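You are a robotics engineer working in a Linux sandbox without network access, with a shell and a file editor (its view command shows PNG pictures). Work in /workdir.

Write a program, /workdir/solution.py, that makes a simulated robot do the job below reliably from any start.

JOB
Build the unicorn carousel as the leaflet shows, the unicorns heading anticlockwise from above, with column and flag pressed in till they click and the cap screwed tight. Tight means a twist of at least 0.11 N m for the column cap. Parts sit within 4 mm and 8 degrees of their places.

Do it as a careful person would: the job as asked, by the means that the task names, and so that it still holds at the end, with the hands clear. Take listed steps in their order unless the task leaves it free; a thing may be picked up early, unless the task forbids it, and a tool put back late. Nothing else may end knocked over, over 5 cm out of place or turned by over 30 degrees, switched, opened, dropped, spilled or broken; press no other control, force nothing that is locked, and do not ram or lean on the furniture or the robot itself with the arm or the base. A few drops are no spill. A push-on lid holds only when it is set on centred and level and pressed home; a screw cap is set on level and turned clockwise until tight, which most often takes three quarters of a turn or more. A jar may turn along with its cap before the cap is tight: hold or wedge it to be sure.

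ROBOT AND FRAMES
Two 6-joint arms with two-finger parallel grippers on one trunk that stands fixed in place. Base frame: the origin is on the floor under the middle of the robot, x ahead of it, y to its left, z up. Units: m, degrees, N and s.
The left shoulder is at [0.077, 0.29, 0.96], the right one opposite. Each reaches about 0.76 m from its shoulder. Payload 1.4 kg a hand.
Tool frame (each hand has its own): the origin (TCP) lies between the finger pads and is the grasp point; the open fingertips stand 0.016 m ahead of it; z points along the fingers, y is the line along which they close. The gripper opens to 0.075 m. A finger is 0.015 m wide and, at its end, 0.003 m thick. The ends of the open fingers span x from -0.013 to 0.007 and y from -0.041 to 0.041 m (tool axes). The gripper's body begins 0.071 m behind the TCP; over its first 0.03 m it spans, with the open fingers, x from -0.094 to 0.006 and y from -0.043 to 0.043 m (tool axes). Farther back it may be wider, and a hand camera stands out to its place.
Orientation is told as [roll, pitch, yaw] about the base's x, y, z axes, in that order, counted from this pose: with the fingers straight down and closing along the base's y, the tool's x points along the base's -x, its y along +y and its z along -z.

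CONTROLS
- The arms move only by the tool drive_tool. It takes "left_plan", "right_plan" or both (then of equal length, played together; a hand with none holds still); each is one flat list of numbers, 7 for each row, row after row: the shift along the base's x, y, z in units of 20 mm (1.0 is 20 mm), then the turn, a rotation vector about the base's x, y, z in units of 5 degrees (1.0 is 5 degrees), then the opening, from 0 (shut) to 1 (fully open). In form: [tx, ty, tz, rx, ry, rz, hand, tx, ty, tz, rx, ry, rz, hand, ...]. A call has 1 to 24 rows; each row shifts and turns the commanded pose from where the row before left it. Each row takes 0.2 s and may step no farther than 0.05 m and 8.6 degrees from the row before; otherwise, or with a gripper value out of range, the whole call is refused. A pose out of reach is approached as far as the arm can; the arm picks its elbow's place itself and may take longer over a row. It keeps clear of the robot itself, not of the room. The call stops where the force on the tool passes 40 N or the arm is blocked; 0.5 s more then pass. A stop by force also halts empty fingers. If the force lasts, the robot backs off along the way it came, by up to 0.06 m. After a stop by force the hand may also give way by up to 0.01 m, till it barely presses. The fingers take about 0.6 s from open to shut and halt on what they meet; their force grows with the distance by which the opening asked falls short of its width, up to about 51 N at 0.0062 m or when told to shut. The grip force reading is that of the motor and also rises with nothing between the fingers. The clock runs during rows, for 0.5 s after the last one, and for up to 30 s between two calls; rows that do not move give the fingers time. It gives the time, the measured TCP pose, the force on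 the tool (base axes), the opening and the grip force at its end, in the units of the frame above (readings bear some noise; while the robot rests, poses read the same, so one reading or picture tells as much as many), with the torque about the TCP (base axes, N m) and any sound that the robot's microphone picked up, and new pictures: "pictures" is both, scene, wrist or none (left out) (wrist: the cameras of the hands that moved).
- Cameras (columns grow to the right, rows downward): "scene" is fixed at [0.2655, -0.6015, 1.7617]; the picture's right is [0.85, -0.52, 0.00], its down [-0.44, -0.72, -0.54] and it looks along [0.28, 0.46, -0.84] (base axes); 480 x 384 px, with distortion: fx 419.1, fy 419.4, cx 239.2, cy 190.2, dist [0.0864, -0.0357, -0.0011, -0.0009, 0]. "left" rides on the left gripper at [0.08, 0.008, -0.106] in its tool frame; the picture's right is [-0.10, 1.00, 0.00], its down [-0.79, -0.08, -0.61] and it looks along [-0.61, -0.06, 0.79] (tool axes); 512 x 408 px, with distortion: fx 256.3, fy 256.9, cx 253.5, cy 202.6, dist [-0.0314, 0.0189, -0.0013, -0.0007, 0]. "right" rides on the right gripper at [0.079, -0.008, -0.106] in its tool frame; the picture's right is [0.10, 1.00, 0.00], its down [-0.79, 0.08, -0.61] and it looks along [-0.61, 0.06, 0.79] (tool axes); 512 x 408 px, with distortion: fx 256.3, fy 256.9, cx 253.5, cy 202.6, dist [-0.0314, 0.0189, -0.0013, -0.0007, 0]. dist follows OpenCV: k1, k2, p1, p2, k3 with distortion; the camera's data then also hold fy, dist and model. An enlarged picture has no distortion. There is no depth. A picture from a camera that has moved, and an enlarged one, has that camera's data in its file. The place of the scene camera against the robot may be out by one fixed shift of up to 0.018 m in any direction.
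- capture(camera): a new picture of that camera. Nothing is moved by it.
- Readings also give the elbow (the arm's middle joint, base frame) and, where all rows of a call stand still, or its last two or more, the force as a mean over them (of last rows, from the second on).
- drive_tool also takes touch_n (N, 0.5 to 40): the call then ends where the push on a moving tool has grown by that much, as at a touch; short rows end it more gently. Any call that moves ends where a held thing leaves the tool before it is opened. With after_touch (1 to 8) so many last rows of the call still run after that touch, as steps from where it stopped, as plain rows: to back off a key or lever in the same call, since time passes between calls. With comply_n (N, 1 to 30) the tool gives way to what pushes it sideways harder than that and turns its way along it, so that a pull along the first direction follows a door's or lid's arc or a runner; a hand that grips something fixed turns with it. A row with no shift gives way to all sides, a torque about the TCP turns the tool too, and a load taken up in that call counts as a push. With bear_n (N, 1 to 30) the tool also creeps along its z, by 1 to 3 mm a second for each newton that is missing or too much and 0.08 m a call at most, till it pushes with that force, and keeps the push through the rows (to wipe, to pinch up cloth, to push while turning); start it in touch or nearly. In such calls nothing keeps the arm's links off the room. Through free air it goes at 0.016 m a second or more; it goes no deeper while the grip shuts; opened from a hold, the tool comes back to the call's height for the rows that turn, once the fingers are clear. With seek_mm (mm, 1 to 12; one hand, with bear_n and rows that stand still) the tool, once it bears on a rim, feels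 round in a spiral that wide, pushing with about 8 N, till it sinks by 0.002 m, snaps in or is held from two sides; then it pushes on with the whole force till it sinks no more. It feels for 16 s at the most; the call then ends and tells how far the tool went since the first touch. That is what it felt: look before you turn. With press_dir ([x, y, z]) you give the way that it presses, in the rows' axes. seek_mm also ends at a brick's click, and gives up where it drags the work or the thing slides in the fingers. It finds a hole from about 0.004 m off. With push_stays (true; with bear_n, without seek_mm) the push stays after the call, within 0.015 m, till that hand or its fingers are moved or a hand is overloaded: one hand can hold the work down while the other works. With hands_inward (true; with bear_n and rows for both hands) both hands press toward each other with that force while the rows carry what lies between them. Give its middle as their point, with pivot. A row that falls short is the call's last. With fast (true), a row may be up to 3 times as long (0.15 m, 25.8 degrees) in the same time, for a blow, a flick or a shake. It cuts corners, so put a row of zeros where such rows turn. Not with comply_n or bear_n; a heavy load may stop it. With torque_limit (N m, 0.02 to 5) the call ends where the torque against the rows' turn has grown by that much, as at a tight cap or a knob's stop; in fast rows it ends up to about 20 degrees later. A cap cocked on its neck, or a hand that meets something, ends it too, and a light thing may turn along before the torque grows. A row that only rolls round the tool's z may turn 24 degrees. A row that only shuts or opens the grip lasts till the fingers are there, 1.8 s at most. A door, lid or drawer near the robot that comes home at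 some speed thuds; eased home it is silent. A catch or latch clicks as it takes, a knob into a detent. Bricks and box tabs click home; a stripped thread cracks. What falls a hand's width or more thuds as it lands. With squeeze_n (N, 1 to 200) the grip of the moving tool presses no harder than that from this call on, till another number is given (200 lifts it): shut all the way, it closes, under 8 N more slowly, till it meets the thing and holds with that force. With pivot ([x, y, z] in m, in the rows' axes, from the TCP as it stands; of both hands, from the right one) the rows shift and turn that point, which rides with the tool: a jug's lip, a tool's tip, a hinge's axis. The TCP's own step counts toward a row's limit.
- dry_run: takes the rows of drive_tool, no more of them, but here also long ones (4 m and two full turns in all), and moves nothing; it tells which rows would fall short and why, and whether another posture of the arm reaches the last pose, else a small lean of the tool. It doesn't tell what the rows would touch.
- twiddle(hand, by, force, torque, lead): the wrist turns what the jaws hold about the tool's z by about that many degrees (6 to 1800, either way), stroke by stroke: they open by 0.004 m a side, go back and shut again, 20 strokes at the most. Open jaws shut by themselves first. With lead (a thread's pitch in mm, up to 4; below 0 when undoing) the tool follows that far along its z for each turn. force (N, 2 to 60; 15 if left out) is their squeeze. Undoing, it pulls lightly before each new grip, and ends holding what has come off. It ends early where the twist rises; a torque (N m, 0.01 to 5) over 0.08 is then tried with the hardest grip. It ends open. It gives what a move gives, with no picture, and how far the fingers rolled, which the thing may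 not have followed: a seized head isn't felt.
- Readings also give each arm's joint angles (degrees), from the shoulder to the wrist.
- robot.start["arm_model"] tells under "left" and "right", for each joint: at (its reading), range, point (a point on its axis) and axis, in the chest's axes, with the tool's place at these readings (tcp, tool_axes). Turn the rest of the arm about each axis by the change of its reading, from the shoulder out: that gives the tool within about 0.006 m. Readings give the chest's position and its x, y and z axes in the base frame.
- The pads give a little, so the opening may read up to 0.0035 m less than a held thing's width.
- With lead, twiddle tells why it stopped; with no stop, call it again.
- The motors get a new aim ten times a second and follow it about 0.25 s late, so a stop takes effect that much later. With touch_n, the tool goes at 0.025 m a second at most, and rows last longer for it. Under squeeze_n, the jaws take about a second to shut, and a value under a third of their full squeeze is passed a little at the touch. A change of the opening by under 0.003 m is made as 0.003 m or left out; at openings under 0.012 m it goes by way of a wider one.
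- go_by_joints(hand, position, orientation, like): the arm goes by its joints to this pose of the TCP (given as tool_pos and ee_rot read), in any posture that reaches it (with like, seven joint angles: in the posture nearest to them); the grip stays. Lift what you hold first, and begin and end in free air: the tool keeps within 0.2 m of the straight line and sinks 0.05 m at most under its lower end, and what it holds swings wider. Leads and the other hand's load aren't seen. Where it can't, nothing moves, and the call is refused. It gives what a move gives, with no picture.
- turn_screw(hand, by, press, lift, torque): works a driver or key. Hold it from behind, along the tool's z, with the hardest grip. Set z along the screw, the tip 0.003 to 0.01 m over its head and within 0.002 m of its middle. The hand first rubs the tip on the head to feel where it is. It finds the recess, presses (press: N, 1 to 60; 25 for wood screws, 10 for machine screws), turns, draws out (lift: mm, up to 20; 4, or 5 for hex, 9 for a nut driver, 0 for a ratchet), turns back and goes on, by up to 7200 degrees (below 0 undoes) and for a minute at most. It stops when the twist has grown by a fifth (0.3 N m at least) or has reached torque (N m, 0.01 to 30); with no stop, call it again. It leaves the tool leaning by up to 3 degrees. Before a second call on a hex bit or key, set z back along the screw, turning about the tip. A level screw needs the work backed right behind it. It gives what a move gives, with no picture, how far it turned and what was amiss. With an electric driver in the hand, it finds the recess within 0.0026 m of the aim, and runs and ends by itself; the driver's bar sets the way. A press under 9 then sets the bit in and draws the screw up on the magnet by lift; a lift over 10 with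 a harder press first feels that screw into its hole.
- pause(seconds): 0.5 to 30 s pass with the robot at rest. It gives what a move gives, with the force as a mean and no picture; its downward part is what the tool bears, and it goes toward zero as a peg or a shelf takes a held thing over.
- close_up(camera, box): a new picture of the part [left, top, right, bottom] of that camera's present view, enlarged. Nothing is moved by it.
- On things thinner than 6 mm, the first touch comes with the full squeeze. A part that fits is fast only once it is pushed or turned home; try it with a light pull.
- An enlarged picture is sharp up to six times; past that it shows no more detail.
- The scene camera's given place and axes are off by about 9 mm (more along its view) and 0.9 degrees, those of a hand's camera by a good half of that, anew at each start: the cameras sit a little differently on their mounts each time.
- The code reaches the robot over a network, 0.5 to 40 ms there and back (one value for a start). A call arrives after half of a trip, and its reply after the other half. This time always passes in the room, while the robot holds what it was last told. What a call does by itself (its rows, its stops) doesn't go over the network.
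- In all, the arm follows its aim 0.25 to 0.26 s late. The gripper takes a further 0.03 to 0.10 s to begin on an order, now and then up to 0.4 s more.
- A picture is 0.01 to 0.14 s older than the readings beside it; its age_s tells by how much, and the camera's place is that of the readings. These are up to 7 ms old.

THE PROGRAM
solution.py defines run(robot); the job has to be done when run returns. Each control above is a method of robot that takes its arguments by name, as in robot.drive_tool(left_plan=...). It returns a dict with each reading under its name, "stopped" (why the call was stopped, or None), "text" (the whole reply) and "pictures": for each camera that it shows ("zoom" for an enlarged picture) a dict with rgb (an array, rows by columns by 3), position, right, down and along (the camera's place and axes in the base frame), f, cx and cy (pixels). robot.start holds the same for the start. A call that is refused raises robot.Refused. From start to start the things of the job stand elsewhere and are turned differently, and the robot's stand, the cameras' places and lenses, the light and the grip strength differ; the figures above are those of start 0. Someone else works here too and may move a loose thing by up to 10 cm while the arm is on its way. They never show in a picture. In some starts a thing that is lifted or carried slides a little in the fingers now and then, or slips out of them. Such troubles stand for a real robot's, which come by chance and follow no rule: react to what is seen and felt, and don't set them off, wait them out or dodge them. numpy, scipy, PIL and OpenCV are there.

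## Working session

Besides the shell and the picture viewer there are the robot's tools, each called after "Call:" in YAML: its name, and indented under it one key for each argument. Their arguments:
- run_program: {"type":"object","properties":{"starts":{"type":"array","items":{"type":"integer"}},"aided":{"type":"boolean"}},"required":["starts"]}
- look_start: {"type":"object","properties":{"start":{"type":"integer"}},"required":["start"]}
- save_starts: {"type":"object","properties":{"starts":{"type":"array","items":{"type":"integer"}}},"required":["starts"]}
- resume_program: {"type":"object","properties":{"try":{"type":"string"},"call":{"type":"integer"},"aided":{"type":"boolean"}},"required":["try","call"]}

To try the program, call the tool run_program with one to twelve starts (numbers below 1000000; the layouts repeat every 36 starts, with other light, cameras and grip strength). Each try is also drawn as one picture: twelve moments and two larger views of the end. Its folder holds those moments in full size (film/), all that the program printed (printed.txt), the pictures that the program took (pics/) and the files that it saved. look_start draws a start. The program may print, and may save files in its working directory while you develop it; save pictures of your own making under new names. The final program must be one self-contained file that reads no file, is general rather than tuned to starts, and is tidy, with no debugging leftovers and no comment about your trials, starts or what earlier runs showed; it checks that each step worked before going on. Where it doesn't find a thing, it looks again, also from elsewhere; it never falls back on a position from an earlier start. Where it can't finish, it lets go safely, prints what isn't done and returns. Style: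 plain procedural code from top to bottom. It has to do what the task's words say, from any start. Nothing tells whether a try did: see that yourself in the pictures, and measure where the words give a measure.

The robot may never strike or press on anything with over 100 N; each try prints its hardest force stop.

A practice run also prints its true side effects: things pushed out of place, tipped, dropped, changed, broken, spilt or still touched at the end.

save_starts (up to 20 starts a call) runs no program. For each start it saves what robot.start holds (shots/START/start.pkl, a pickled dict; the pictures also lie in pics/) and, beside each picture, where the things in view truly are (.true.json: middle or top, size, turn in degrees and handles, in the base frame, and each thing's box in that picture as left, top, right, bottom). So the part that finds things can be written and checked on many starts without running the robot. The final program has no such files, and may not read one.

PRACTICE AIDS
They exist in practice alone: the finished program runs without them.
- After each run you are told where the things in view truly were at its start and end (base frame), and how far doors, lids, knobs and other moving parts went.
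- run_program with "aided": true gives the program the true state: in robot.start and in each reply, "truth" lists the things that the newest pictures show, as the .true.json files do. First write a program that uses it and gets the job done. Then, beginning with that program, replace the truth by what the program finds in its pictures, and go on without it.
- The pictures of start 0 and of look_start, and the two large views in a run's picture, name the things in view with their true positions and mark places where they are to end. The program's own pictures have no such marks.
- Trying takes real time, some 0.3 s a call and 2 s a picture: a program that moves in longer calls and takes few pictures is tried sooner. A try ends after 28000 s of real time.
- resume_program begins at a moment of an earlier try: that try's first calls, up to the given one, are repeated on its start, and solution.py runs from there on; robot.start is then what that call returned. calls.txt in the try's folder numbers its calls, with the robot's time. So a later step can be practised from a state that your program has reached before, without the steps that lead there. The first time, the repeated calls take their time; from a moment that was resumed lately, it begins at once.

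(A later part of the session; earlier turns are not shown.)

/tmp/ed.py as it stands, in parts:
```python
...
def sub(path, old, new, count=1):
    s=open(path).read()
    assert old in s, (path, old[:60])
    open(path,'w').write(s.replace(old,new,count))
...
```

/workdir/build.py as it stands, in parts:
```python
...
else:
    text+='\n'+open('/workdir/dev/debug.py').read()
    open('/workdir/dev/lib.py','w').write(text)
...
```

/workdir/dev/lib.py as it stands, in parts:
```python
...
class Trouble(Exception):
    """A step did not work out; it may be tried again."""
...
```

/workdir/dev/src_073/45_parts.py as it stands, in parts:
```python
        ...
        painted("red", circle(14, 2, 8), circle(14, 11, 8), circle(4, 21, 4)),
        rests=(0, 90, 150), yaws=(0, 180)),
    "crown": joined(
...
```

```bash
cd /workdir; cat src/75_plans.py
```

```text
# ------------------------------------------------------------------------------ planning grasps

LIFT = 0.045


def is_round(kind):
    return kind != "flag" and "unicorn" not in kind


def grasps(kind, count):
    """Random poses of the hand in a part's frame, and a cost for how little of it the pads hold."""
    _, low, high, _, *sides = HOLDS[kind]
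    around = RANDOM.choice(sides[0], count) if sides else RANDOM.uniform(0, 360, count)
    aside, depth = RANDOM.uniform(-3, 8, count), RANDOM.triangular(-13, -13, 6, count)
    poses = (shift(z=RANDOM.uniform(low, high, count) * MM)
             @ hand_pose(around * DEG, RANDOM.uniform(-180, 180, count) * DEG)
             @ shift(aside * MM, 0, depth * MM))
    axis = lattice([0], [0], np.linspace(low, high, 25)) * MM
    x, _, z = np.moveaxis(carry(inv(poses), axis) / MM, -1, 0)
    held = ((x < 6) & (z < 15) & (z > -12) & (x > z - 19) & (x > -16)).mean(1) * (high - low)
    return poses, 3 * np.maximum(1 - held / min(high - low, 16), 0) ** 2 + 9 * (held < 4)


def upward(arm, tools, heights):
    """The postures for each tool pose, raised by each of the heights."""
    return solve_joints(arm["root"], shift(z=np.asarray(heights)) @ tools[:, None])


def awkwardness(joints):
    """A cost for joints near their ends and for a stretched elbow, which is hard to steer."""
    spare = leeway(joints)
    return np.where(spare > 0, np.exp(-abs(spare) / (6 * DEG))
                    + np.exp((48 * DEG - joints[..., 2]) / (14 * DEG)), np.inf)


def strain(arm, tools, rise):
    """A quick cost for tool poses that are reached from above: joint ranges, slope and table."""
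    corners = [(7, 0, 16), (-4, 0, 16), (-92, 0, -60), (-44, 0, -190), (87, 0, -115)]
    heights = carry(tools, np.array(corners) * MM)[..., 2] - TABLE
    good = (heights > np.array([0, 0, 15, 35, 28]) * MM).all(1)
    costs = np.full(len(tools), np.inf)
    costs[good] = awkwardness(upward(arm, tools[good], (0, rise))).max(1)
    return costs + 4 * tools[:, 2, 1] ** 2


def crowding(arm, joints, opening, obstacles):
    """A cost for coming near things; the fingertips may come very near to what things lie on."""
    spheres = arm_balls(arm, joints, opening)
    spheres[..., 2 * len(FINGER):, 3] += 3 * MM
    flat = [thing for thing in obstacles if thing["kind"].endswith("board")]
    others = [thing for thing in obstacles if not thing["kind"].endswith("board")]
    below, beside = gaps(spheres, flat), gaps(spheres, others, 0)
    cost = np.exp(-abs(below) / MM) + 2 * np.exp(-abs(beside) / (2.5 * MM))
    return np.where((below > 0) & (beside > 0) & (own_gap(arm, joints) > 0.01), cost, np.inf)


def cheapest(costs, count):
    order = np.argsort(costs)[:count]
    return order[np.isfinite(costs[order])]


def retreats(arm, tool, opening, obstacles):
    """Tool poses along some straight ways between back and up, their postures and clearances."""
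    share = np.array([0, 0.35, 0.65, 1])[:, None]
    steps = unit(share * UP - (1 - share) * tool[:3, 2])[:, None] * np.arange(11)[:, None] * 0.008
    poses = shift(*np.moveaxis(steps, -1, 0)) @ tool
    joints = solve_joints(arm["root"], poses)
    reached, joints = leeway(joints) > -2 * DEG, np.nan_to_num(joints)
    return poses, joints, np.where(reached, gaps(arm_balls(arm, joints, opening), obstacles), -1)


def way_out(arm, tool, opening, obstacles):
    """The tool pose to which the open hand best draws back from a grasp, or None.

    There the jaws have nothing between them any more.
    """
    poses, joints, free = retreats(arm, tool, opening, obstacles)
    good = np.cumprod(free > np.clip(free[:, :1], -0.1, 2 * MM) - MM, 1)
    clear = np.where(good, np.minimum(free, gaps(arm_balls(arm, joints, 0), obstacles)), -1)
    scores = np.minimum(clear, 0.016) - 0.0002 * abs(np.arange(11) - 5)
    scores += 0.5 * np.clip(free[:, 1:4], -0.01, 6 * MM).mean(1, keepdims=True)
    best = np.unravel_index(scores.argmax(), scores.shape)
    return poses[best] if clear[best] > 5 * MM else None


def leaving(arm, thing, pose, hold):
    """A cost for setting a part down so that the hand has no straight way back from it."""
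    opening, obstacles = (HOLDS[thing["kind"]][0] + 10) * MM, all_but(thing)
    return 5 * (way_out(arm, pose @ hold, opening, obstacles + [{**thing, "pose": pose}]) is None)


def poor_sight(kind, holds):
    """A cost for grasps with which the hand's camera hardly sees the part's mouth or its pole,
    or with which the fingertips would meet the pole first."""
    mount, part = WORLD["arms"][0]["mount"], {"shape": SHAPES[kind], "pose": np.eye(4)}
    cameras, mouth = holds @ mount, FITS[kind].mouth * MM * UP
    _, y, z = carry(inv(cameras), mouth).T
    costs = np.clip(np.arctan2(abs(y), z) / (10 * DEG) - 2.6, 0, 2)
    if kind == "column":                                  # from above, its neck hides all of it
        costs += 4 * np.exp(-(norm(cameras[:, :2, 3], axis=1) / 0.045) ** 4)
    if kind in STRAWS + UNICORNS:
        points = mouth - np.arange(0.01, 0.1, 0.01)[:, None] * UP
        hand = moved_balls(inv(mount), hand_balls(HOLDS[kind][0] * MM)[:IN_VIEW])
        hidden = hidden_by_solids([part], points, cameras[:, :3, 3])
        for column, local in zip(hidden.T, np.swapaxes(carry(inv(cameras), points), 0, 1)):
            column |= hidden_by_balls(hand, local, np.zeros(3))
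            column |= (abs(local[:, :2]) > [0.95, 0.75] * local[:, 2:]).any(1)
        x, y, z, r = np.moveaxis(moved_balls(holds @ mount, hand), -1, 0)
        overhang = np.where(np.hypot(x, y) < 0.016, mouth[2] - z + r, 0).max(1)
        costs += 3 * hidden.mean(1) ** 3 + np.clip(overhang / MM, 0, 3)
    return costs


def fitting_grasps(kind):
    """Grasps in which the hand meets the part only with its pads."""
    shape, rounds = SHAPES[kind], 4 if kind == "flag" else 1
    if "grasps" not in shape:
        found = []
        for _ in range(rounds):
            poses, costs = grasps(kind, 12000)
            keep = cheapest(costs + RANDOM.uniform(0, 1.5, len(costs)), 6000)
            free = gaps(moved_balls(poses[keep], hand_balls((HOLDS[kind][0] + 8) * MM)),
                        [{"shape": shape, "pose": np.eye(4)}], -1)
            good = free > 0.5 * MM
            poses, costs = poses[keep[good]], costs[keep[good]] + np.exp(-free[good] / MM)
            found.append((poses, costs + (poor_sight(kind, poses) if kind in FITS else 0)))
        shape["grasps"] = [np.concatenate(rows) for rows in zip(*found)]
    poses, costs = shape["grasps"]
    if not is_round(kind):
        return poses, costs
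    chosen = RANDOM.integers(0, len(poses), 24000)
    return turn(Z, RANDOM.uniform(0, 360, len(chosen)) * DEG) @ poses[chosen], costs[chosen]


def ways_to_take(arm, thing):
    """Grasps by which this arm can lift a part: poses in its frame, openings and costs."""
    holds, costs = fitting_grasps(thing["kind"])
    if is_round(thing["kind"]) and abs(thing["pose"][2, 2]) < 0.5:
        level = bearing(thing["pose"][2, :3]) + RANDOM.choice([-90, 90], len(holds)) * DEG
        holds = turn(Z, RANDOM.normal(level, 4 * DEG) - bearing(holds[:, :3, 1])) @ holds
    tools = thing["pose"] @ holds
    ground = carry(thing["pose"], thing["shape"]["corners"])[:, 2].min()
    tips = carry(tools, np.array([(7, 0, 16), (-7, 0, 16)]) * MM)[..., 2].min(1)
    tools = shift(z=np.clip(ground + 1.2 * MM - tips, 0, 1.8 * MM)) @ tools
    holds, costs = inv(thing["pose"]) @ tools, costs + strain(arm, tools, LIFT)
    keep = cheapest(costs + RANDOM.uniform(0, 2, len(costs)), 900)
    spare = RANDOM.choice([3 * MM, 5 * MM, 8 * MM, 8 * MM], len(keep))
    openings = np.minimum(HOLDS[thing["kind"]][0] * MM + 2 * spare, JAW)
    costs = costs[keep] + 1.5 * np.exp(-spare / (3 * MM))
    joints = upward(arm, tools[keep], (0, 0.02, LIFT))
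    for level in range(3):
        good = np.isfinite(costs)
        crowds = crowding(arm, joints[good, level], openings[good], all_but(thing))
        costs[good] += crowds / (1 + level)
    best = cheapest(costs - RANDOM.exponential(0.5, len(costs)), 500)
    return holds[keep[best]], openings[best], costs[best]


def ways_to_put(arm, kind, holds, costs, goal, obstacles, count=20):
    """Of these grasps and the goal's poses, the pairs that let a part be set down from above.

    Gives the grasp's and the pose's number and the cost; best first.
    """
    if not len(holds) or not len(goal["poses"]):
        return []
    pairs = np.unique(RANDOM.integers(0, [len(holds), len(goal["poses"])], (20000, 2)), axis=0)
    tools = goal["poses"][pairs[:, 1]] @ holds[pairs[:, 0]]
    costs = costs[pairs[:, 0]] + goal["costs"][pairs[:, 1]] + 2 * strain(arm, tools, goal["rise"])
    keep = np.union1d(*[cheapest(costs - RANDOM.exponential(chance, len(costs)), 400)
                        for chance in (0.3, 1.5)])
    joints = upward(arm, tools[keep], np.linspace(0, goal["rise"], int(goal["rise"] / 0.015) + 2))
    opening, costs = (HOLDS[kind][0] + 6) * MM, costs[keep]
    obstacles = [{**one, "pose": one["pose"] @ inv(one["lean"])} if one is goal.get("carrier")
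                 else one for one in obstacles]           # the part will draw its pole upright
    if goal.get("push"):
        give = give_for(arm, joints[:, 0], np.zeros(3), -goal["push"] * UP)
        costs = costs + norm(give, axis=1) / (10 * DEG) + awkwardness(joints[:, 0] + 0.7 * give)
    crowds = crowding(arm, joints[:, 0], opening, obstacles)
    good = cheapest(costs + crowds, 120)
    costs = costs[good] + np.max([crowds[good]] + [
        crowding(arm, joints[good, level], opening, obstacles)
        for level in range(1, joints.shape[1])], axis=0)
    return [(*pairs[keep[good[i]]], costs[i]) for i in cheapest(costs, count)]


def way_on(arm, goal):
    """The goal's pose to which a held part is best taken with the grasp that it has, or None."""
    thing, hold = arm["held"], inv(arm["grip"])
    options = [(cost + leaving(arm, thing, goal["poses"][j], hold), j) for _, j, cost
               in ways_to_put(arm, thing["kind"], hold[None], np.zeros(1), goal, all_but(thing))]
    return goal["poses"][min(options)[1]] if options else None


def goal_for(job):
    """The poses in which a part may be let go, and from how high it comes."""
    way = FITS[job["kind"]]
    yaws = np.zeros(1) if "unicorn" in job["kind"] else np.arange(0, 360, 3.0)
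    place = (job["carrier"]["pose"] @ inv(job["carrier"]["lean"]) @ job["seat"]
             @ shift(z=(way.released - way.seated) * MM))
    return {"poses": place @ turn(Z, yaws * DEG), "costs": 0 * yaws, "carrier": job["carrier"],
            "push": 20 * (job["kind"] in CLICKING), "rise": (way.clear - way.released + 14) * MM}


def plan_transfer(thing, goal):
    """The best way to take a part and to set it down at the goal, or None."""
    plans, poses = [], [thing["pose"]]
    if thing["kind"] in REVERSIBLE and lean(thing["pose"]) > 45 * DEG:
        poses.append(thing["pose"] @ shift(z=thing["shape"]["height"]) @ turn(X, np.pi))
    for arm, thing["pose"] in itertools.product(WORLD["arms"], poses):
        holds, openings, costs = ways_to_take(arm, thing)
        for i, j, cost in ways_to_put(arm, thing["kind"], holds, costs, goal, all_but(thing)):
            if way_out(arm, thing["pose"] @ holds[i], openings[i], WORLD["things"]) is not None:
                more = leaving(arm, thing, goal["poses"][j], holds[i])
                plans.append({"arm": arm, "source": thing["pose"], "target": goal["poses"][j],
                              "hold": holds[i], "opening": openings[i], "cost": cost + more})
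                if not more:
                    break
    plan = min(plans, key=lambda plan: plan["cost"], default=None)
    thing["pose"] = plan["source"] if plan else poses[0]
    if plan: say("plan", thing["kind"], plan["arm"]["side"], f"{plan['cost']:.1f}")  #D
    return plan


def free_places(thing, count=1500):
    """Random poses in which a part would rest between or on the boards, clear of everything."""
    shape = thing["shape"]
    boards = np.array([board["pose"][:2, 3] for board in things_of("pole board", "unicorn board")])
    low, high = (boards[:, 0].mean() - 0.14, boards[:, 1].min() - 0.1), boards.max(0) + 0.1
    rests = [rest for rest in shape["rests"] if rest < 100]
    spin = RANDOM.uniform(0, 360, count) * is_round(thing["kind"])
    poses = (shift(*RANDOM.uniform(low, high, (count, 2)).T) @ turn(Z, RANDOM.uniform(0, 7, count))
             @ turn(X, RANDOM.choice(rests, count) * DEG) @ turn(Z, spin * DEG)
             @ shift(*-shape["middle"]))
    corners = carry(poses, shape["corners"])
    ground = ground_under(corners + 0.012 * unit(corners - corners.mean(1, keepdims=True)))
    poses[:, 2, 3] += ground.max(1) - corners[..., 2].min(1) + MM
    good = (np.ptp(ground, axis=1) == 0) & (corners[..., 0].min(1) > low[0] - 0.02)
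    raised = moved_balls(shift(z=0.012) @ poses, shape["balls"])
    flat = [one for one in all_but(thing) if one["kind"].endswith("board")]
    good &= gaps(raised, flat) > 0.008
    return poses[good & (gaps(raised, all_but(thing, *flat), 0) > 0.025)]


def anywhere(places):
    return {"poses": places, "costs": np.zeros(len(places)), "rise": LIFT}


def stopover(thing, goal):
    """As a goal, the places on the table from which a part could best be taken to its goal."""
    places = free_places(thing)
    holds, costs = fitting_grasps(thing["kind"])
    totals = [cost + strain(arm, places @ holds[i], LIFT) for arm in WORLD["arms"] for i, _, cost
              in ways_to_put(arm, thing["kind"], holds, costs, goal, all_but(thing), 120)]
    if not totals:
        raise Trouble(f"the place of the {thing['kind']} cannot be reached")
    return {"poses": places, "costs": np.min(totals, axis=0).clip(None, 6), "rise": LIFT}


def pushes(thing, count=6000):
    """Random ways of the fingertips that push a part to a freer or nearer place, with costs."""
    shape, turns = thing["shape"], turn(Z, RANDOM.uniform(0, 7, count))
    back, aside = RANDOM.uniform(0, shape["radius"] + 0.02, count), RANDOM.normal(0, 0.2, count)
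    starts = middle_of(thing) + (turns @ shift(-back, aside * shape["radius"]))[:, :3, 3]
    ways, lengths = turns[:, :3, 0], RANDOM.uniform(0.025, 0.07, (count, 1))
    tips = np.linspace(starts, starts + ways * lengths, 5, axis=1)
    tips[..., 2] = ground_under(tips).max(1, keepdims=True) + MM
    idle = gaps(np.insert(starts, 3, 0, axis=1)[:, None], [thing], 0).clip(0)[:, None]
    ends = shift(*(ways * (lengths - idle)).T) @ thing["pose"]
    corners = carry(ends, shape["corners"])
    spheres = moved_balls(shift(z=2 * MM) @ ends, shape["balls"])
    middles = corners.mean(1, keepdims=True)
    ground = ground_under(corners + 0.015 * unit(corners - middles))
    reach = norm(middles[..., :2] - [arm["root"][:2, 3] for arm in WORLD["arms"]], axis=-1).min(1)
    loose = [one for one in all_but(thing) if not one["kind"].endswith("board")]
    costs = (3 * (np.ptp(ground, axis=1) > 0) + 5 * np.exp(-gaps(spheres, loose, 0) / 0.015)
             + 8 * abs(reach - 0.4) + 80 * np.maximum(reach - 0.6, 0) + 3 * abs(aside))
    costs[(gaps(spheres, all_but(thing), 0) < -MM) | (lengths - idle < 0.015)[:, 0]] = np.inf
    return tips, costs


def plan_shove(thing, count=20000):
    """An arm and the tool poses between which its shut fingers push or rake a part.

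    Where they cannot get down behind it, they lean on it; how far they then sink is given, too.
    """
    tips, worth = pushes(thing)
    good, best = cheapest(worth + RANDOM.uniform(0, 3, len(worth)), 200), (np.inf, None)
    rises, fingers = np.arange(0, 48, 3) * MM, hand_balls(0.0)[:2 * len(FINGER)]
    for arm in WORLD["arms"] if len(good) else ():
        heading, tilt, roll = RANDOM.uniform((-60, -30, -112), (60, 68, 112), (count, 3)).T * DEG
        hands = (hand_pose(bearing(middle_of(thing) - arm["root"][:3, 3]) + heading, tilt)
                 @ turn(Z, roll) @ shift(-2 * MM, 0, -14 * MM))
        hands[:, 2, 3] -= (carry(hands, fingers[:, :3])[..., 2] - fingers[:, 3]).min(1)
        chosen = RANDOM.choice(good, count)
        tools = shift(*np.moveaxis(tips[chosen], -1, 0)) @ hands[:, None]
        costs = worth[chosen] + 0.5 * strain(arm, shift(z=6 * MM) @ tools[:, 0], LIFT)
        keep = cheapest(costs + RANDOM.uniform(0, 4, count), 400)
        if not len(keep):
            continue
        over = sum(gaps(moved_balls(shift(z=rise) @ tools[keep], fingers), [thing], 0) < MM
                   for rise in rises) * 3 * MM
        sink = np.minimum(over[:, 0], 9 * MM)
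        tools = shift(z=over[:, :1] - sink[:, None] * [0, 1, 1, 1, 1]) @ tools[keep]
        joints = solve_joints(arm["root"], tools)
        costs = (worth[chosen[keep]] + awkwardness(joints).max(1) + 100 * over[:, 0]
                 + 5 * np.exp((over[:, 0] - over.max(1)) / (5 * MM)))
        costs[over.max(1) == 0] = np.inf
        for k in range(5):
            keep = np.isfinite(costs)
            costs[keep] += 0.4 * crowding(arm, joints[keep, k], 0.0, all_but(*[thing][:k]))
        for i in cheapest(costs, 10):
            if costs[i] < best[0] and all(way_out(arm, tool, 0.0, all_but(thing)) is not None
                                          for tool in tools[i, ::4]):
                best = (costs[i], arm, tools[i, 0], tools[i, 4], sink[i])
                _DBG["shove"] = (mm(over[i]), dg(joints[i, 0]))  #D
    if best[1] is None:
        raise Trouble(f"the {thing['kind']} cannot be taken or pushed")
    say("shove", best[1]["side"], f"{best[0]:.1f}", mm(carry(best[2], 14 * MM * UP) - middle_of(thing)), mm(best[3] - best[2])[:3, 3], best[2][:3, 2], *_DBG["shove"])  #D
    return best[1:]
```

```bash
cd /workdir; sed -n 330,680p src/80_handling.py
```

```text
    The last picture finds them. Then the first one's camera is taken to be right, so that all
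    comes out in its arm's own frame. If no outlines fit, their colours have to be in place.
    """
    axle = [one for one in carousel() if one["kind"] in ANCHORS]
    base, camera, home = axle[0], pictures[-1]["pose"], axle[0]["home"]
    base["pose"] = home
    ride()
    best = (0.5, [one["pose"] for one in axle + pictures], home)
    for attempt, doubt in enumerate((8, 0, 12, 0, 16, 20, 24)):
        jitter = RANDOM.normal(0, attempt > 1, 6) * np.r_[[2 * MM] * 3, DEG, DEG, 0]
        base["pose"], pictures[-1]["pose"] = nudged(home, jitter), camera
        ride()
        fit(pictures[-1:], [(axle, doubt * MM)],
            carousel_beliefs(axle, home, max(doubt / 2 - 1, 3)))
        fit(pictures, [(axle, 5 * MM * (doubt > 0))],
            carousel_beliefs(axle, home, max(doubt / 4 - 1, 1))
            + [near(picture, 2, 0.4) for picture in pictures[1:]])
        say("  axle", f"{share_of(axle, 0):.2f} {share_of(axle, -1):.2f}", sum(one["points"] for one in axle), "base", md(difference(base["pose"], home)), "cam", md(difference(pictures[-1]["pose"], camera)), "deck", dg(difference(axle[1]["pose"], base["pose"])[3:5]) if axle[1:] else "")  #D
        if share_of(axle) > best[0]:
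            shown = doubt > 12 or share_of(axle[:2], 0) > 0.5
            best = (share_of(axle), [one["pose"] for one in axle + pictures],
                    shift(*base["pose"][:2, 3], TABLE) if shown else home)
        if best[0] > 0.7 - 0.03 * attempt:
            break
    for one, pose in zip(axle + pictures, best[1]):
        one["pose"] = pose
    base["home"] = best[2]
    ride(axle)
    if best[0] <= 0.5: say("  colours", *[f"{colour_share(pictures, one):.2f}" for one in axle])  #D
    if best[0] <= 0.5 and max(colour_share(pictures, one) for one in axle[:2]) < 0.6:
        raise Trouble("the carousel is not as it was")
    return axle


def look(arm, point, spread=(1, 1), span=0):
    """Fit the carousel and the held part, which may be off by spread, in both hands' pictures.

    At the first look, span tells by how many degrees the deck may have spun.
    """
    thing, home = arm["held"], carousel()[0]["home"]
    pictures = both_views(arm, thing, point)
    looked(pictures, arm, thing, spread, span or 9)  #D
    study(pictures, thing, spread, span or 9)
    check_grip(arm)
    if share_of([thing]) < 0.5 or thing["kind"] != "column" and any(
            count > 15 and share < 0.7 and colour_share([picture], thing) < 0.35
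            for picture, share, count in zip(pictures, thing["match"], thing["points"])):
        find_in_hand(arm, pictures)
    if span and thing["kind"] == "pole":
        was = thing["pose"]  #D
        refit(thing, pictures, 2 * MM, (2, 2))
        say("  ends", md(difference(thing["pose"], was)))  #D
    arm["grip"] = inv(tool_now(arm)) @ thing["pose"]
    if not span and norm(difference(carousel()[0]["home"], home)[:3]) > 7 * MM:
        raise Trouble("the carousel has been pushed")


def find_in_hand(arm, pictures):
    """Find the held part anew; it may have slid or swung between the pads.

    The farther off a new place is, the better it has to fit. White tells nothing in the shade.
    """
    thing, pads = arm["held"], tool_now(arm) @ shift(z=8 * MM)
    before, count = thing["pose"], sum(thing["points"]) + 10
    tint = 0.5 * (thing["shape"]["paint"][-1][0] != "white")

    def rated():
        jump = difference(*[pose @ shift(*thing["shape"]["middle"])
                            for pose in (thing["pose"], before)])
        doubt = min(0.02 * norm(jump[:3]) / MM + 0.005 * norm(jump[3:5]) / DEG, 0.15)
        worth = np.sum((thing["match"] - 0.35) * thing["points"]) / count - doubt
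        return worth + tint * colour_share(pictures, thing), share_of([thing]), thing["pose"]

    found = [rated()]
    x, z, swing = lattice(*[np.arange(-18, 19, 1.5)] * 2, np.arange(-24, 25, 3)).T
    motions = pads @ shift(x * MM, 0, z * MM) @ turn(Y, swing * DEG) @ inv(pads)
    scores = sum(np.log(2 + rod_scores(picture, thing, motions)) for picture in pictures)
    likely = np.argmax(scores - 0.008 * norm([x, z, swing], axis=0))
    for guesses, doubt in ((motions[[likely]], 2), (motions[(x == 0) & (z == 0)][::2], 12),
                           (np.eye(4)[None], 3)):
        if refine(thing, pictures, guesses @ before, doubt * MM, (6, 6)) > 0.5:
            found.append(rated())
    _, share, thing["pose"] = max(found, key=lambda option: option[0])
    say("in hand", *[f"{one[0]:.2f}/{one[1]:.2f}" for one in found], md(difference(thing["pose"], before)))  #D
    if share < 0.3:
        raise Trouble(f"the {thing['kind']} is not to be seen in the hand")


def pink_on(pictures, poses, heights, count):
    """Votes for rings of points round the column at these poses: 1 for pink and -1 for not."""
    local, votes = np.vstack([circle(22.1, z, count) for z in heights]) * MM, 0
    for picture in pictures:
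        shown = np.float32((2 * coloured(picture, "pink", 0.1) - 1) * uncovered(picture, [], False))
        sights = unit(carry(inv(poses), picture["pose"][:3, 3])[:, None] - local)
        facing = np.sum(sights * unit(local * [1, 1, 0]), -1) > 0.15
        votes += facing * sample(np.pad(shown, 1), pixels(picture, carry(poses, local)) + 1)
    return votes.reshape(len(poses), len(heights), count)


def find_stripes(arm, pictures):
    """Slide, swing and turn the held column's model till its stripes lie on those that show.

    While the deck does not hide their lower ends, they also tell its height.
    """
    column, pads = arm["held"], tool_now(arm) @ shift(z=8 * MM)
    before, squash, found = column["pose"], column["squash"], []
    way, swings, rises = unit(np.cross(pads[:3, 1], before[:3, 2])), np.r_[-24:25:2], np.r_[-10:11]
    clear = carry(inv(things_of("deck")[0]["pose"]), before[:3, 3])[2] > 36 * MM

    def adopt(pose):
        column["pose"], arm["grip"] = pose, inv(tool_now(arm)) @ pose
        column["squash"] = squash_in(arm)

    for slide in np.linspace(-10, 10, 9) * MM:
        poses = shift(*way * slide) @ pads @ turn(Y, swings * DEG) @ inv(pads) @ before
        rings = pink_on(pictures, poses @ squash, range(10, 100, 12), 72)
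        waves = np.fft.ifft(rings.sum(1))[:, STRIPES]
        best = np.argmax(abs(waves) * (1 - 0.003 * abs(swings)))
        yaw = turn(Z, np.angle(waves[best]) / STRIPES)
        votes = pink_on(pictures, poses[[best]] @ squash @ yaw, range(-5, 119), STRIPES)[0].sum(1)
        rise = rises[np.argmax(np.convolve(votes, np.ones(104), "valid") - 0.4 * abs(rises))]
        adopt(poses[best] @ shift(z=clear * rise * MM) @ yaw)
        share = refine(column, pictures, [column["pose"]], 0, (2, 2))
        found.append((share - 5 * abs(slide), column["pose"]))
    adopt(max(found, key=lambda option: option[0])[1])
    say("  stripes", *[f"{one[0]:.2f}" for one in found], md(difference(column["pose"], before)))  #D


def study(pictures, thing, spread, span):
    cameras = [near(picture, 2, 0.4) for picture in pictures[1:]]
    group = find_axle(pictures)
    if thing and thing["kind"] == "column" and holder_of(thing):
        find_stripes(holder_of(thing), pictures)
    base, decks = group[0], group[1:2]
    poles = []
    if decks and not (thing and things_of("canopy")[0]["placed"]):
        find_poles(pictures, span)
        poles = riders(decks[0], "pole")
        straws = [one for pole in poles for one in riders(pole, *STRAWS)]
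        group = group + poles + straws
    searches, beliefs = [(group, 0)], carousel_beliefs(group, base["home"], 1, 3) + cameras
    if thing:
        was = thing["pose"]  #D
        searches.append(([thing], 2.5 * spread[0] * MM))
        beliefs.append(near(thing, *spread))
    fit(pictures, searches, beliefs)
    for deck in decks:
        spin = bearing((inv(base["pose"] @ deck["seat"]) @ deck["pose"])[:3, 0])
        deck["seat"] = deck["seat"] @ turn(Z, spin)
    for pole in poles:
        axis = (inv(pole["carrier"]["pose"] @ pole["seat"]) @ pole["pose"])[:3, 2]
        pole["lean"] = standing(6 * MM * UP, axis, (1, 0, 0)) @ shift(z=-6 * MM)
    ride(group)
    if thing: say("look", thing["kind"], thing["match"], thing["points"], md(difference(thing["pose"], was)))  #D
    if poles: say("  poles", *[f"{share_of([p]):.2f}{dg(difference(p['lean'], np.eye(4))[3:5]).round(1)}" for p in poles])  #D


def target_for(job, thing, height):
    """Where a held part has to be at this height in its carrier's frame.

    Round parts keep their yaw. A leaning pole is met at its top and then stood upright.
    """
    carrier, way = job["carrier"], FITS[job["kind"]]
    place = job["seat"] @ shift(z=(height + way.mouth - way.seated) * MM)
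    pose = carrier["pose"] @ inv(carrier["lean"]) @ place
    if height > way.meets - 10:
        pose[:3, 3] = (carrier["pose"] @ place)[:3, 3]
    yaw = 0.0 if "unicorn" in job["kind"] else bearing((inv(pose) @ thing["pose"])[:3, 0])
    return pose @ turn(Z, yaw) @ shift(z=-way.mouth * MM)


def mouth_of(thing, pose=None):
    return carry(thing["pose"] if pose is None else pose, FITS[thing["kind"]].mouth * MM * UP)


def bring(arm, job):
    """Carry the held part to above its place, and the other hand to where it can watch."""
    thing, goal = arm["held"], goal_for(job)
    park(other(arm))
    place = way_on(arm, goal)
    if place is None:
        raise Trouble(f"the {job['kind']} cannot be put on with this grip")
    sweep = upward(arm, place[None] @ inv(arm["grip"]), np.linspace(goal["rise"], 0, 3))[0]
    travel(arm, sweep[0])
    check_grip(arm)
    watch(arm, thing, mouth_of(thing, target_for(job, thing, FITS[job["kind"]].meets)), sweep)


def aim(arm, job, aside=(0, 0)):
    """Bring the held part's mouth to just above its carrier's, or to a place aside from that.

    Its last way down is to be made by the shoulder alone, whose arc is allowed for. Gives how far
    from the carrier's axis that arc will pass, as far as the pictures tell.
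    """
    thing, way = arm["held"], FITS[job["kind"]]
    for attempt in range(6):
        target, point = target_for(job, thing, way.meets - 1), mouth_of(thing, arm["grip"])
        joints = solve_joints(arm["root"], shift(*aside) @ target @ inv(arm["grip"]))
        if np.isnan(joints).any():
            raise Trouble(f"the place of the {job['kind']} is out of reach")
        frames = link_frames(arm["root"], joints)
        arc = jacobian(frames, carry(frames[6], point))[:3, 1]
        gauge = gauge_for((0.62, 0.62, 1.3), (1, 1, 3 if job["kind"] in UNICORNS else 20),
                          arc[:2] / arc[2])
        joints[1] += 3.5 * MM / arc[2]
        goal = tool_pose(arm["root"], joints)
        error = difference(goal @ shift(*point), tool_now(arm) @ shift(*point))
        say("aim", attempt, md(error))  #D
        if attempt == 5 or attempt and abs(gauge @ error).max() < 1.2 + 0.15 * attempt:
            return aside - error[:2] + error[2] * arc[:2] / arc[2]
        if norm(error[:3]) > 6 * MM:
            glide(arm, shift(z=2 * MM) @ goal)
        settle(arm, goal, point, gauge, 5)
        say("  settled", md(difference(goal @ shift(*point), tool_now(arm) @ shift(*point))))  #D
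        look(arm, mouth_of(thing, target))


def offset_of(job, thing, height):
    """Where a part's mouth is, in mm, from where it ought to be at a height."""
    target = target_for(job, thing, height)
    return (mouth_of(thing) - mouth_of(thing, target)) @ target[:3, :3] / MM


def is_engaged(job, thing):
    offset = offset_of(job, thing, FITS[job["kind"]].meets)
    return offset[2] < -2.6 and norm(offset[:2]) < 4.2


def peek(arm, job):
    """Hold a unicorn to one side for a look, since it hides its pole from the hand's camera."""
    thing, way = arm["held"], FITS[job["kind"]]
    above = target_for(job, thing, way.released) @ shift(z=(way.meets + 14 - way.released) * MM)
    for aside in (0.03, 0.022):
        tool = above @ shift(y=-aside) @ inv(arm["grip"])
        joints = solve_joints(arm["root"], tool)
        if leeway(joints) > 0 and room(arm, joints[None], arm_things(other(arm)))[0] > -0.005:
            glide(arm, tool)
            return look(arm, mouth_of(thing), (2, 3))


def engage(arm, job):
    """Get the held part started on its carrier. If it stops on the chamfer, it is steered in.

    After a miss, the next aim allows for how the part drifted on its way down.
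    """
    thing, meets, drift = arm["held"], FITS[job["kind"]].meets, np.zeros(2)
    for _ in range(6):
        if job["kind"] in UNICORNS:
            peek(arm, job)
        aimed = aim(arm, job, -drift)
        for depth in (4, 6, 7):
            (plunge if depth < 7 else lower)(arm, job, meets - depth)
            look(arm, mouth_of(thing), (1, 2))
            offset = offset_of(job, thing, meets)
            if depth < 7:
                landed = (mouth_of(thing) - mouth_of(thing, target_for(job, thing, meets - 1)))[:2]
            say("engage", offset, *(["aimed", radial(arm, aimed), "landed", radial(arm, landed)] if depth < 7 else []))  #D
            if is_engaged(job, thing):
                return
            if norm(offset[:2]) > 2.2 or (depth > 4 and offset[2] > -0.8):
                break
        drift += 0.6 * (np.clip(landed - aimed, -1.5 * MM, 1.5 * MM) - drift)
        glide(arm, shift(z=(7 - offset[2]) * MM) @ tool_now(arm))
        look(arm, mouth_of(thing), (2, 3))
    raise Trouble(f"the {job['kind']} does not go on")


def height_of(job, thing):
    """How high a part is in its carrier's frame, in mm."""
    return carry(inv(job["carrier"]["pose"]), thing["pose"][:3, 3])[2] / MM


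def plunge(arm, job, height):
    """Lower the held part to a height in its carrier's mouth with the shoulder alone."""
    thing, way = arm["held"], np.array([0, 1, 0, 0, 0, 0])
    for _ in range(3):
        joints, reach = posture(arm), norm((thing["pose"][:3, 3] - arm["root"][:3, 3])[:2])
        angle = (height_of(job, thing) - height) * MM / reach
        rows = [command_for(arm, joints + way * angle * part, way)
                for part in (0, 0.3, 0.55, 0.8, 1)]
        drive(arm, np.where(way, rows, arm["command"]))
        say("plunge", f"{height_of(job, arm['held']) - FITS[job['kind']].meets:.1f}", dg(posture(arm) - joints), arm["wrench"])  #D
        if height_of(job, thing) < FITS[job["kind"]].meets + 1.2:
            return
        learn_lag(arm, way)


def lower(arm, job, height, force=0.0):
    """Slide the held part down to a height on its carrier, leaning on it with a force."""
    thing = arm["held"]
    target = target_for(job, thing, height)
    start, end = tool_now(arm), target @ inv(arm["grip"])
    step = difference(end, start)
    count = int(norm(step[:3]) / (5 * MM)) + 3
    path = solve_joints(arm["root"], np.array([nudged(start, step * part)
                                               for part in np.linspace(0, 1, count + 1)]))
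    if leeway(path).min() < -3.5 * DEG:
        raise Trouble("the way down is out of reach")
    rows = [command_for(arm, joints, way) for joints, way in zip(path[1:], ways_along(path))]
    give = give_for(arm, path[-1], mouth_of(thing, arm["grip"]), -target[:3, 2])
    drive(arm, [row + give * min(0.3 * k, force, 1) for k, row in enumerate(rows)]
          + [rows[-1] + give * force])
    say("lower", force, f"{height_of(job, thing) - height:.1f}", md(difference(thing["pose"], target)), arm["wrench"])  #D


def thread(arm, job):
    """Draw a straw or a unicorn a little way down its pole, so that the pole stands upright.

    It is to slide the rest of the way by itself; pushed, it would bind and tip the deck.
    """
    thing, way = arm["held"], FITS[job["kind"]]
    for height in [way.meets - 11] * (job["kind"] in UNICORNS) + [way.released]:
        lower(arm, job, height)
        look(arm, mouth_of(thing), (1, 2))
        say("thread", offset_of(job, thing, height))  #D
        if not is_engaged(job, thing):
            raise Trouble(f"the {job['kind']} has missed its pole")
    for _ in range(2):
        offset = offset_of(job, thing, way.released)
        if norm(offset[:2]) < 1.3 or offset[2] > 8:
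            break
        settle(arm, target_for(job, thing, way.released + offset[2]) @ inv(arm["grip"]),
               mouth_of(thing, arm["grip"]), gauge_for((0.7, 0.7, 4), 1.5), 2)
        look(arm, mouth_of(thing), (1, 2))
        say("thread", offset_of(job, thing, way.released))  #D


def press(arm, point, force):
    """Press down with a point of the tool for a moment. A stop of the arm only ends that."""
    rest, give = arm["command"], give_for(arm, posture(arm), point, -force * UP)
    try:
        drive(arm, [rest + give * part for part in (0.2, 0.5, 0.8, 1, 1, 1, 1, 0.7, 0.4, 0.15, 0)])
    except Stopped:
        pass
    say("press", force, dg(give), WORLD["clicked"], arm["wrench"])  #D


def seat(arm, job):
    """Push the held part home; the column and the flag have to click."""
    thing, way, clicks = arm["held"], FITS[job["kind"]], job["kind"] in CLICKING
    for force in way.forces:
        lower(arm, job, way.released, 1.5 if clicks else force)
        if clicks and not WORLD["clicked"]:
            press(arm, mouth_of(thing, arm["grip"]), force - 1.5)
        look(arm, mouth_of(thing), (2, 3))
        offset = offset_of(job, thing, way.released)
        say("seat", force, offset)  #D
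        if WORLD["clicked"] if clicks else offset[2] < 2.5:
            return
    raise Trouble(f"the {job['kind']} does not go home")
```

```bash
cd /workdir; cat src/90_steps.py src/99_run.py
```

```text
# ------------------------------------------------------------------------------------ the steps

def job_for(kind, carrier, hole=(0, 0), yaw=0.0):
    return {"kind": kind, "carrier": carrier,
            "seat": shift(*np.r_[hole, FITS[kind].seated] * MM) @ turn(Z, yaw)}


def offer(kind):
    """A loose part of this kind and, for each arm, grasps of it with their costs.

    Grasps that it takes a stopover to get are among them, at a price.
    """
    loose = [thing for thing in things_of(kind) if not thing["placed"]]
    thing = min(loose, key=lambda thing: norm(middle_of(thing) - middle_of(carousel()[0])))
    holds, costs = [rows[:400] for rows in fitting_grasps(kind)]
    takes = [ways_to_take(arm, thing) for arm in WORLD["arms"]]
    return thing, [(arm, np.r_[own, holds], np.r_[own_costs, costs + 6])
                   for arm, (own, _, own_costs) in zip(WORLD["arms"], takes)]


def choose(jobs):
    """The job that is best done next, the part for it and the spin that the deck needs first."""
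    if "pole" not in (jobs[0]["kind"], jobs[0]["carrier"]["kind"]):
        return jobs[0], things_of(jobs[0]["kind"])[0], 0
    offers = {kind: offer(kind) for kind in sorted({job["kind"] for job in jobs})}
    best = (np.inf, 0, jobs[0])
    for spin in sorted(np.arange(-170, 181, 17.0) * DEG, key=abs):
        price = 1.5 * (spin != 0) + abs(spin) / (150 * DEG)
        if price + 1 > best[0]:
            break
        spin_model(spin)
        for job in jobs:
            thing, ways = offers[job["kind"]]
            for arm, holds, costs in ways:
                found = ways_to_put(arm, job["kind"], holds, costs, goal_for(job), all_but(thing))
                for *_, cost in found[2:3]:               # a rare way might not be found again
                    best = min(best, (cost + price, spin, job), key=lambda option: option[0])
        spin_model(-spin)
    say("choose", best[2]["kind"], f"{best[0]:.1f}", dg(best[1]))  #D
    return best[2], offers[best[2]["kind"]][0], best[1]


def put(job, thing):
    """Take a part, unless a hand has it already, set it on its carrier and let it go."""
    arm = holder_of(thing) or fetch(thing, goal_for(job))["arm"]
    thing["on its way"] = True
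    bring(arm, job)
    say(arm["side"], dg(posture(arm)))  #D
    has_poles = any(pole["placed"] for pole in things_of("pole"))
    look(arm, mouth_of(thing), (3, 3), 21 if has_poles else 45)
    if is_missing(job["carrier"]):
        raise Trouble(f"the pole for the {job['kind']} is not to be seen")
    if job["kind"] == "canopy":
        aim(arm, job)
    else:
        engage(arm, job)
        (thread if job["carrier"]["kind"] == "pole" else seat)(arm, job)
    let_go(arm, thing)
    return arm


def is_missing(carrier):
    """Whether this is a pole that the last pictures should have shown, but did not."""
    return carrier["kind"] == "pole" and sum(carrier["points"]) > 50 and share_of([carrier]) < 0.35


def holder_of(thing):
    return next((arm for arm in WORLD["arms"] if arm["held"] is thing), None)


def find_on_carrier(job, thing, pictures):
    """Look for a part that was let go at its seat, then higher up; tells whether it is there."""
    way, scores = FITS[job["kind"]], []
    looked(pictures, pictures[0]["arm"], thing, "on", job)  #D
    poses = [target_for(job, thing, height) for height in np.arange(way.seated, way.clear + 2, 2)]
    for thing["pose"] in poses:
        scores.append(colour_share(pictures, thing))
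    for thing["pose"] in (poses[0], poses[np.argmax(scores)], poses[-1]):
        study(pictures, thing, (2, 4), 9)
        share, colours = share_of([thing]), colour_share(pictures, thing)
        say("ON", f"share {share:.2f} colours {colours:.2f} of {max(scores):.2f}", md(difference(thing["pose"], poses[0])))  #D
        if share > 0.4 and colours > max(0.2, 0.6 * max(scores)) and share + colours > 0.85:
            thing["sure"] = True
            return True
    return find_tipped(job, thing, pictures)


def find_tipped(job, thing, pictures):
    """Look for a part that hangs askew on its carrier's top; tells whether it is there."""
    way = FITS[job["kind"]]
    thing["pose"] = target_for(job, thing, way.meets - 3)
    for tilt in (10, 10, 5, 3):
        guesses = tipped(thing["pose"], way.mouth * MM * UP, tilt, 12)
        share = refine(thing, pictures, guesses, 4 * MM, (3, 5))
    colours, offset = colour_share(pictures, thing), offset_of(job, thing, way.meets)
    say("TIPPED", f"share {share:.2f} colours {colours:.2f}", offset, dg(lean(thing["pose"])))  #D
    thing["sure"] = share > 0.55 and colours > 0.4 and norm(offset / [1, 1, 2]) < 9
    return thing["sure"]


def is_home(job, thing):
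    """Whether a part that was found on its carrier sits as it should."""
    offset = offset_of(job, thing, FITS[job["kind"]].seated)
    spin = difference(thing["pose"], target_for(job, thing, FITS[job["kind"]].seated))[5]
    return (norm(offset[:2]) < 3.5 and abs(offset[2]) < 2.8 and abs(spin) < 5.5 * DEG
            and (job["kind"] not in CLICKING or WORLD["clicked"]))


def correct(job, thing):
    """Grip a part that is stuck on its carrier, or sits askew, and help it home."""
    way, height = FITS[job["kind"]], height_of(job, thing)
    plan = plan_transfer(thing, {"poses": target_for(job, thing, min(height, way.released))[None],
                                 "costs": np.zeros(1), "rise": 0.01})
    if plan is None:
        raise Trouble(f"the {job['kind']} is stuck out of reach")
    arm = grip(thing, plan)
    watch(arm, thing, mouth_of(thing), [])
    askew = lean(thing["pose"], job["carrier"]["pose"][:3, 2]) > 6 * DEG
    anew = height > way.meets - (12 if askew else 2)
    if anew:
        glide(arm, shift(z=max(way.meets + 5 - height, 5) * MM) @ tool_now(arm))
        look(arm, mouth_of(thing), (3, 3), 9)
        (aim if job["kind"] == "canopy" else engage)(arm, job)
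    if way.forces:
        seat(arm, job)
    elif job["kind"] != "canopy" or not anew:
        lower(arm, job, max(way.seated + 1, min(height - 10, way.released)))
    let_go(arm, thing)
    return arm


def view_carousel(thing=None):
    """Pictures from two sides of the carousel, which may have been moved, taken by a free hand.

    A thing that may be sitting on it is taken to hide what is behind, if its colours show.
    """
    base, centre = carousel()[0], carry(carousel()[0]["pose"], 0.08 * UP)
    arm = min(WORLD["arms"], key=lambda arm: bool(arm["held"]) + norm(arm["stand"][:3, 3] - centre))
    park(other(arm))
    points = (carry(thing["pose"], thing["shape"]["corners"][::3]) if thing
              else centre + circle(0.06, 0, 8))
    postures = viewpoints(arm, centre, 0.13, (0.3, 0.48), (20, 50))
    pictures = [snap(arm, centre, 0.15)
                for _ in tour(arm, postures, points, all_but(thing), 2, 0.42)]
    if thing:
        thing["sure"] = colour_share(pictures, thing) > 0.5
    try:
        study(pictures, None, None, 45)
    except Trouble:
        home = base["home"]
        base["home"] = carousel_move(pictures) @ home
        try:
            study(pictures, None, None, 45)
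        except Trouble:
            base["pose"] = base["home"] = home
            ride()
            raise
    return pictures


def carousel_move(pictures):
    """The shift over the table that lays the carousel's widest part best on its colours."""
    mark = [one for one in carousel() if one["kind"] in ("base", "deck", "canopy")][-1]
    moves = shift(*lattice(*[np.arange(-0.12, 0.121, 0.004)] * 2).T)
    for one in carousel():
        one["sure"] = False
    scores = support(pictures, evidence(pictures, mark), mark["shape"], moves @ mark["pose"]).sum(1)
    for one in carousel():
        one["sure"] = True
    say("carousel moved", mm(moves[scores.argmax()][:3, 3]))  #D
    return moves[scores.argmax()]


def free_hands(job=None):
    """After a mishap, draw both hands back. A part that is still held well is lifted clear.

    One that is already on its carrier is let go instead: it might jam and lift that, too.
    """
    for arm in sorted(WORLD["arms"], key=lambda arm: -tool_now(arm)[2, 3]):
        thing = arm["held"]
        if thing and holds_well(arm) and job and not is_engaged(job, thing):
            near_by = norm(offset_of(job, thing, FITS[job["kind"]].seated)[:2]) < 25
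            rise = (FITS[job["kind"]].clear + 14 - height_of(job, thing)) * MM if near_by else 0
            glide(arm, shift(z=max(rise, 0.01)) @ tool_now(arm))
        elif thing:
            let_go(arm, thing)
        elif room(arm, posture(arm)[None])[0] < 0.02:
            set_jaws(arm, max(arm["opening"], arm["width"] + 0.012))
            draw_back(arm, WORLD["things"])


def lay_aside(arm):
    """Set the held part down in a free place, or else where it was taken from."""
    thing, (source, hold) = arm["held"], arm["taken"]
    place = way_on(arm, anywhere(free_places(thing)))
    if place is None:
        arm["grip"], place = inv(hold), shift(z=3 * MM) @ source
    park(other(arm))
    set_down(arm, place)
    thing["on its way"] = False


def replace_pole(pole):
    """Put back a pole that has come out of its hole, and the straw that was on it."""
    parts = [pole] + riders(pole, *STRAWS)
    WORLD["built"] = [one for one in WORLD["built"] if not any(one is part for part in parts)]
    for part in parts:
        part.update({"placed": False, "sure": False, "on its way": False, "lean": np.eye(4),
                     "pose": shift(*middle_of(part)[:2], TABLE)})
    for part in parts:
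        locate(part)
        install([{key: part[key] for key in ("kind", "carrier", "seat")}])


def recover(job, thing, regrip):
    """Find out where things are after a mishap; tells whether the part is on its carrier."""
    free_hands(job)
    if holder_of(thing) and regrip:
        lay_aside(holder_of(thing))
    last, released = thing["pose"], thing.get("on its way") and not holder_of(thing)
    if released:
        thing.update(pose=target_for(job, thing, FITS[job["kind"]].seated), sure=False)
    pictures = view_carousel(thing if released else None)
    fallen = is_missing(job["carrier"]) and colour_share(pictures, job["carrier"]) < 0.3
    if released:
        if not fallen and find_on_carrier(job, thing, pictures):
            return True
        thing["pose"] = shift(z=TABLE + 0.02 - carry(last, thing["shape"]["middle"])[2]) @ last
    if holder_of(thing) and fallen:
        lay_aside(holder_of(thing))
    if not holder_of(thing):
        locate(thing)
        thing["on its way"] = False
    if fallen:
        say("POLE LOST")  #D
        replace_pole(job["carrier"])
    return False


def install(jobs):
    """Put on a part for each of these jobs and check it; after a mishap, try again."""
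    while jobs:
        job, thing, spin = choose(jobs)
        way = FITS[job["kind"]]
        say("PUT", job["kind"], f"real {_tm.time() - _DBG['t0']:.0f}", "MB", __import__("resource").getrusage(0).ru_maxrss // 1024)  #D
        on_carrier, mishap = False, None
        WORLD["clicked"] &= job["kind"] not in CLICKING
        for attempt in range(9):
            try:
                if mishap:
                    on_carrier, mishap = recover(job, thing, attempt % 3 != 1), None
                    if on_carrier and is_home(job, thing):
                        break
                    spin = 0 if on_carrier or holder_of(thing) else choose([job])[2]
                if spin:
                    spin_deck(spin)
                arm = (correct if on_carrier else put)(job, thing)
                thing["pose"] = target_for(job, thing, way.seated)
                pictures = both_views(arm, thing, middle_of(thing))
                if find_on_carrier(job, thing, pictures) and is_home(job, thing):
                    break
                raise Trouble(f"the {job['kind']} is not in its place")
            except Trouble as trouble:
                mishap = trouble
                say("MISHAP", trouble)  #D
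        else:
            raise mishap
        attach(thing, job)
        jobs = [one for one in jobs if one is not job]
        if _DBG.get("save"): save_world(f"w{len(WORLD['built']):02d}")  #D


def make_room():
    """Move the parts that could not be taken beside the finished carousel farther off."""
    base = carousel()[0]["pose"]
    for thing in things_of(*STRAWS, "canopy", "cap", "crown", "flag"):
        finished = new_thing("carousel", base)
        cost = min(ways_to_take(arm, thing)[2].min(initial=np.inf) for arm in WORLD["arms"])
        WORLD["things"] = all_but(finished)
        say("room", thing["kind"], f"{cost:.1f}")  #D
        if cost > 4.5 and norm(middle_of(thing) - base[:3, 3]) < 0.25:
            places = free_places(thing)
            places = places[norm(places[:, :2, 3] - base[:2, 3], axis=1) > 0.24]
            try:
                plan = fetch(thing, anywhere(places))
                set_down(plan["arm"], plan["target"])
            except Trouble as trouble:
                say("MISHAP", trouble)  #D
                free_hands()
            locate(thing)


def tighten():
    for attempt in range(4):
        try:
            if attempt:
                free_hands()
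                view_carousel()
            return screw_cap(attempt)
        except Trouble as trouble:
            mishap = trouble
            say("MISHAP", trouble)  #D
    raise mishap


def stand_poles():
    deck = things_of("deck")[0]
    install([job_for("pole", deck, hole, 90 * DEG * (k + 1)) for k, hole in enumerate(HOLES)])


def thread_on_poles(*kinds):
    """One part on each pole, the kinds by turns, so that like ones stand opposite."""
    poles = sorted(things_of("pole"), key=lambda pole: bearing(pole["seat"][:3, 3]))
    install([job_for(kinds[k % 2], pole) for k, pole in enumerate(poles)])


def put_on(kind, carrier):
    install([job_for(kind, things_of(carrier)[0])])
STEPS = [("finding the parts", take_stock),
         ("making room", make_room),
         ("the bearing disc", put_on, "disc", "base"),
         ("the deck", put_on, "deck", "base"),
         ("the column", put_on, "column", "deck"),
         ("the poles", stand_poles),
         ("the straws", thread_on_poles, *STRAWS),
         ("the unicorns", thread_on_poles, *UNICORNS),
         ("the canopy", put_on, "canopy", "column"),
         ("the cap", put_on, "cap", "column"),
         ("screwing the cap tight", tighten),
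         ("checking the unicorns' headings", check_headings),
         ("the crown", put_on, "crown", "column"),
         ("the flag", put_on, "flag", "cap"),
         ("checking the headings again", check_headings)]


def leave():
    """Lay down what is still held and draw the arms back."""
    for arm in WORLD["arms"]:
        try:
            if arm["held"] and holds_well(arm):
                lay_aside(arm)
            free_hands()
            park(arm)
        except Trouble as trouble:
            print(f"The {arm['side']} arm stays where it is: {trouble}.")


def run(robot):
    arms = [new_arm("left", 1, robot.start), new_arm("right", -1, robot.start)]
    WORLD.update(robot=robot, arms=arms)
    take_readings(robot.start)
    first = resumed(robot)  #D
    for number, (_, step, *arguments) in enumerate(STEPS):
        if number < first: continue  #D
        try:
            step(*arguments)
            if _DBG.get("save"): save_world(f"s{number + 1:02d}")  #D
        except Exception as trouble:                      # whatever it is, the hands must let go
            __import__("traceback").print_exc()  #D
            left = ", ".join(name for name, *_ in STEPS[number:])
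            print(f"Stopped, because {trouble}. Not done: {left}.")
            break
    else:
        print("The carousel is built.")
    leave()
    if _DBG.get("save"): save_world("end")  #D
```

```bash
cd /workdir; python3 - <<'E'
import sys
sys.path.insert(0,'/workdir/dev')
from ed import *
sub('src/80_handling.py','    if share < 0.3:\n        raise Trouble(f"the {thing[\'kind\']} is not to be seen in the hand")','    if share < 0.39:\n        raise Trouble(f"the {thing[\'kind\']} is not to be seen in the hand")')
sub('src/45_parts.py','rests=(0, 90, 150)','rests=(0, 90, 134)')
E
./build.py lib; cat dev/t55.py | head -40; ls dev/t*.py | tail -8; cat build.py
```

```text
from lib import *
from lib import _DBG
import lib
_DBG['draw']=0;_DBG['looks']=0; lib.say=print
for r in ('072_start45','072_start51','072_start54','072_start38','072_start40','072_start46'):
    load_world(f'../runs/{r}/s04.pkl')
    col=things_of('column')[0]; job=job_for('column',things_of('deck')[0])
    for k in range(2):
        p=plan_transfer(col,goal_for(job))
        if p:
            c=(p['hold']@p['arm']['mount'])[:3,3]
            print(r,round(lean(col['pose'])/DEG),'cam',mm(norm(c[:2])),'z',p['hold'][:3,2],'x',p['hold'][:3,0],mm(p['hold'][2,3]))
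        else: print(r,None)
dev/t_cal.py
dev/t_common.py
dev/t_leaf.py
dev/t_parts.py
dev/t_survey.py
dev/t_x.py
dev/t_y.py
dev/test.py
#!/usr/bin/env python3
import sys,glob,re
arg=sys.argv[1] if len(sys.argv)>1 else ''
parts=[open(f).read().rstrip('\n') for f in sorted(glob.glob('/workdir/src/[0-9]*.py'))]
text='\n\n\n'.join(parts)+'\n'
if arg=='final':
    text=''.join(l for l in text.splitlines(True) if not l.rstrip().endswith('#D'))
else:
    text+='\n'+open('/workdir/dev/debug.py').read()
    open('/workdir/dev/lib.py','w').write(text)
    if arg=='lib': sys.exit()
    if arg: text+='\n'+open(arg).read()
compile(text,'solution.py','exec')
open('/workdir/solution.py','w').write(text)
```

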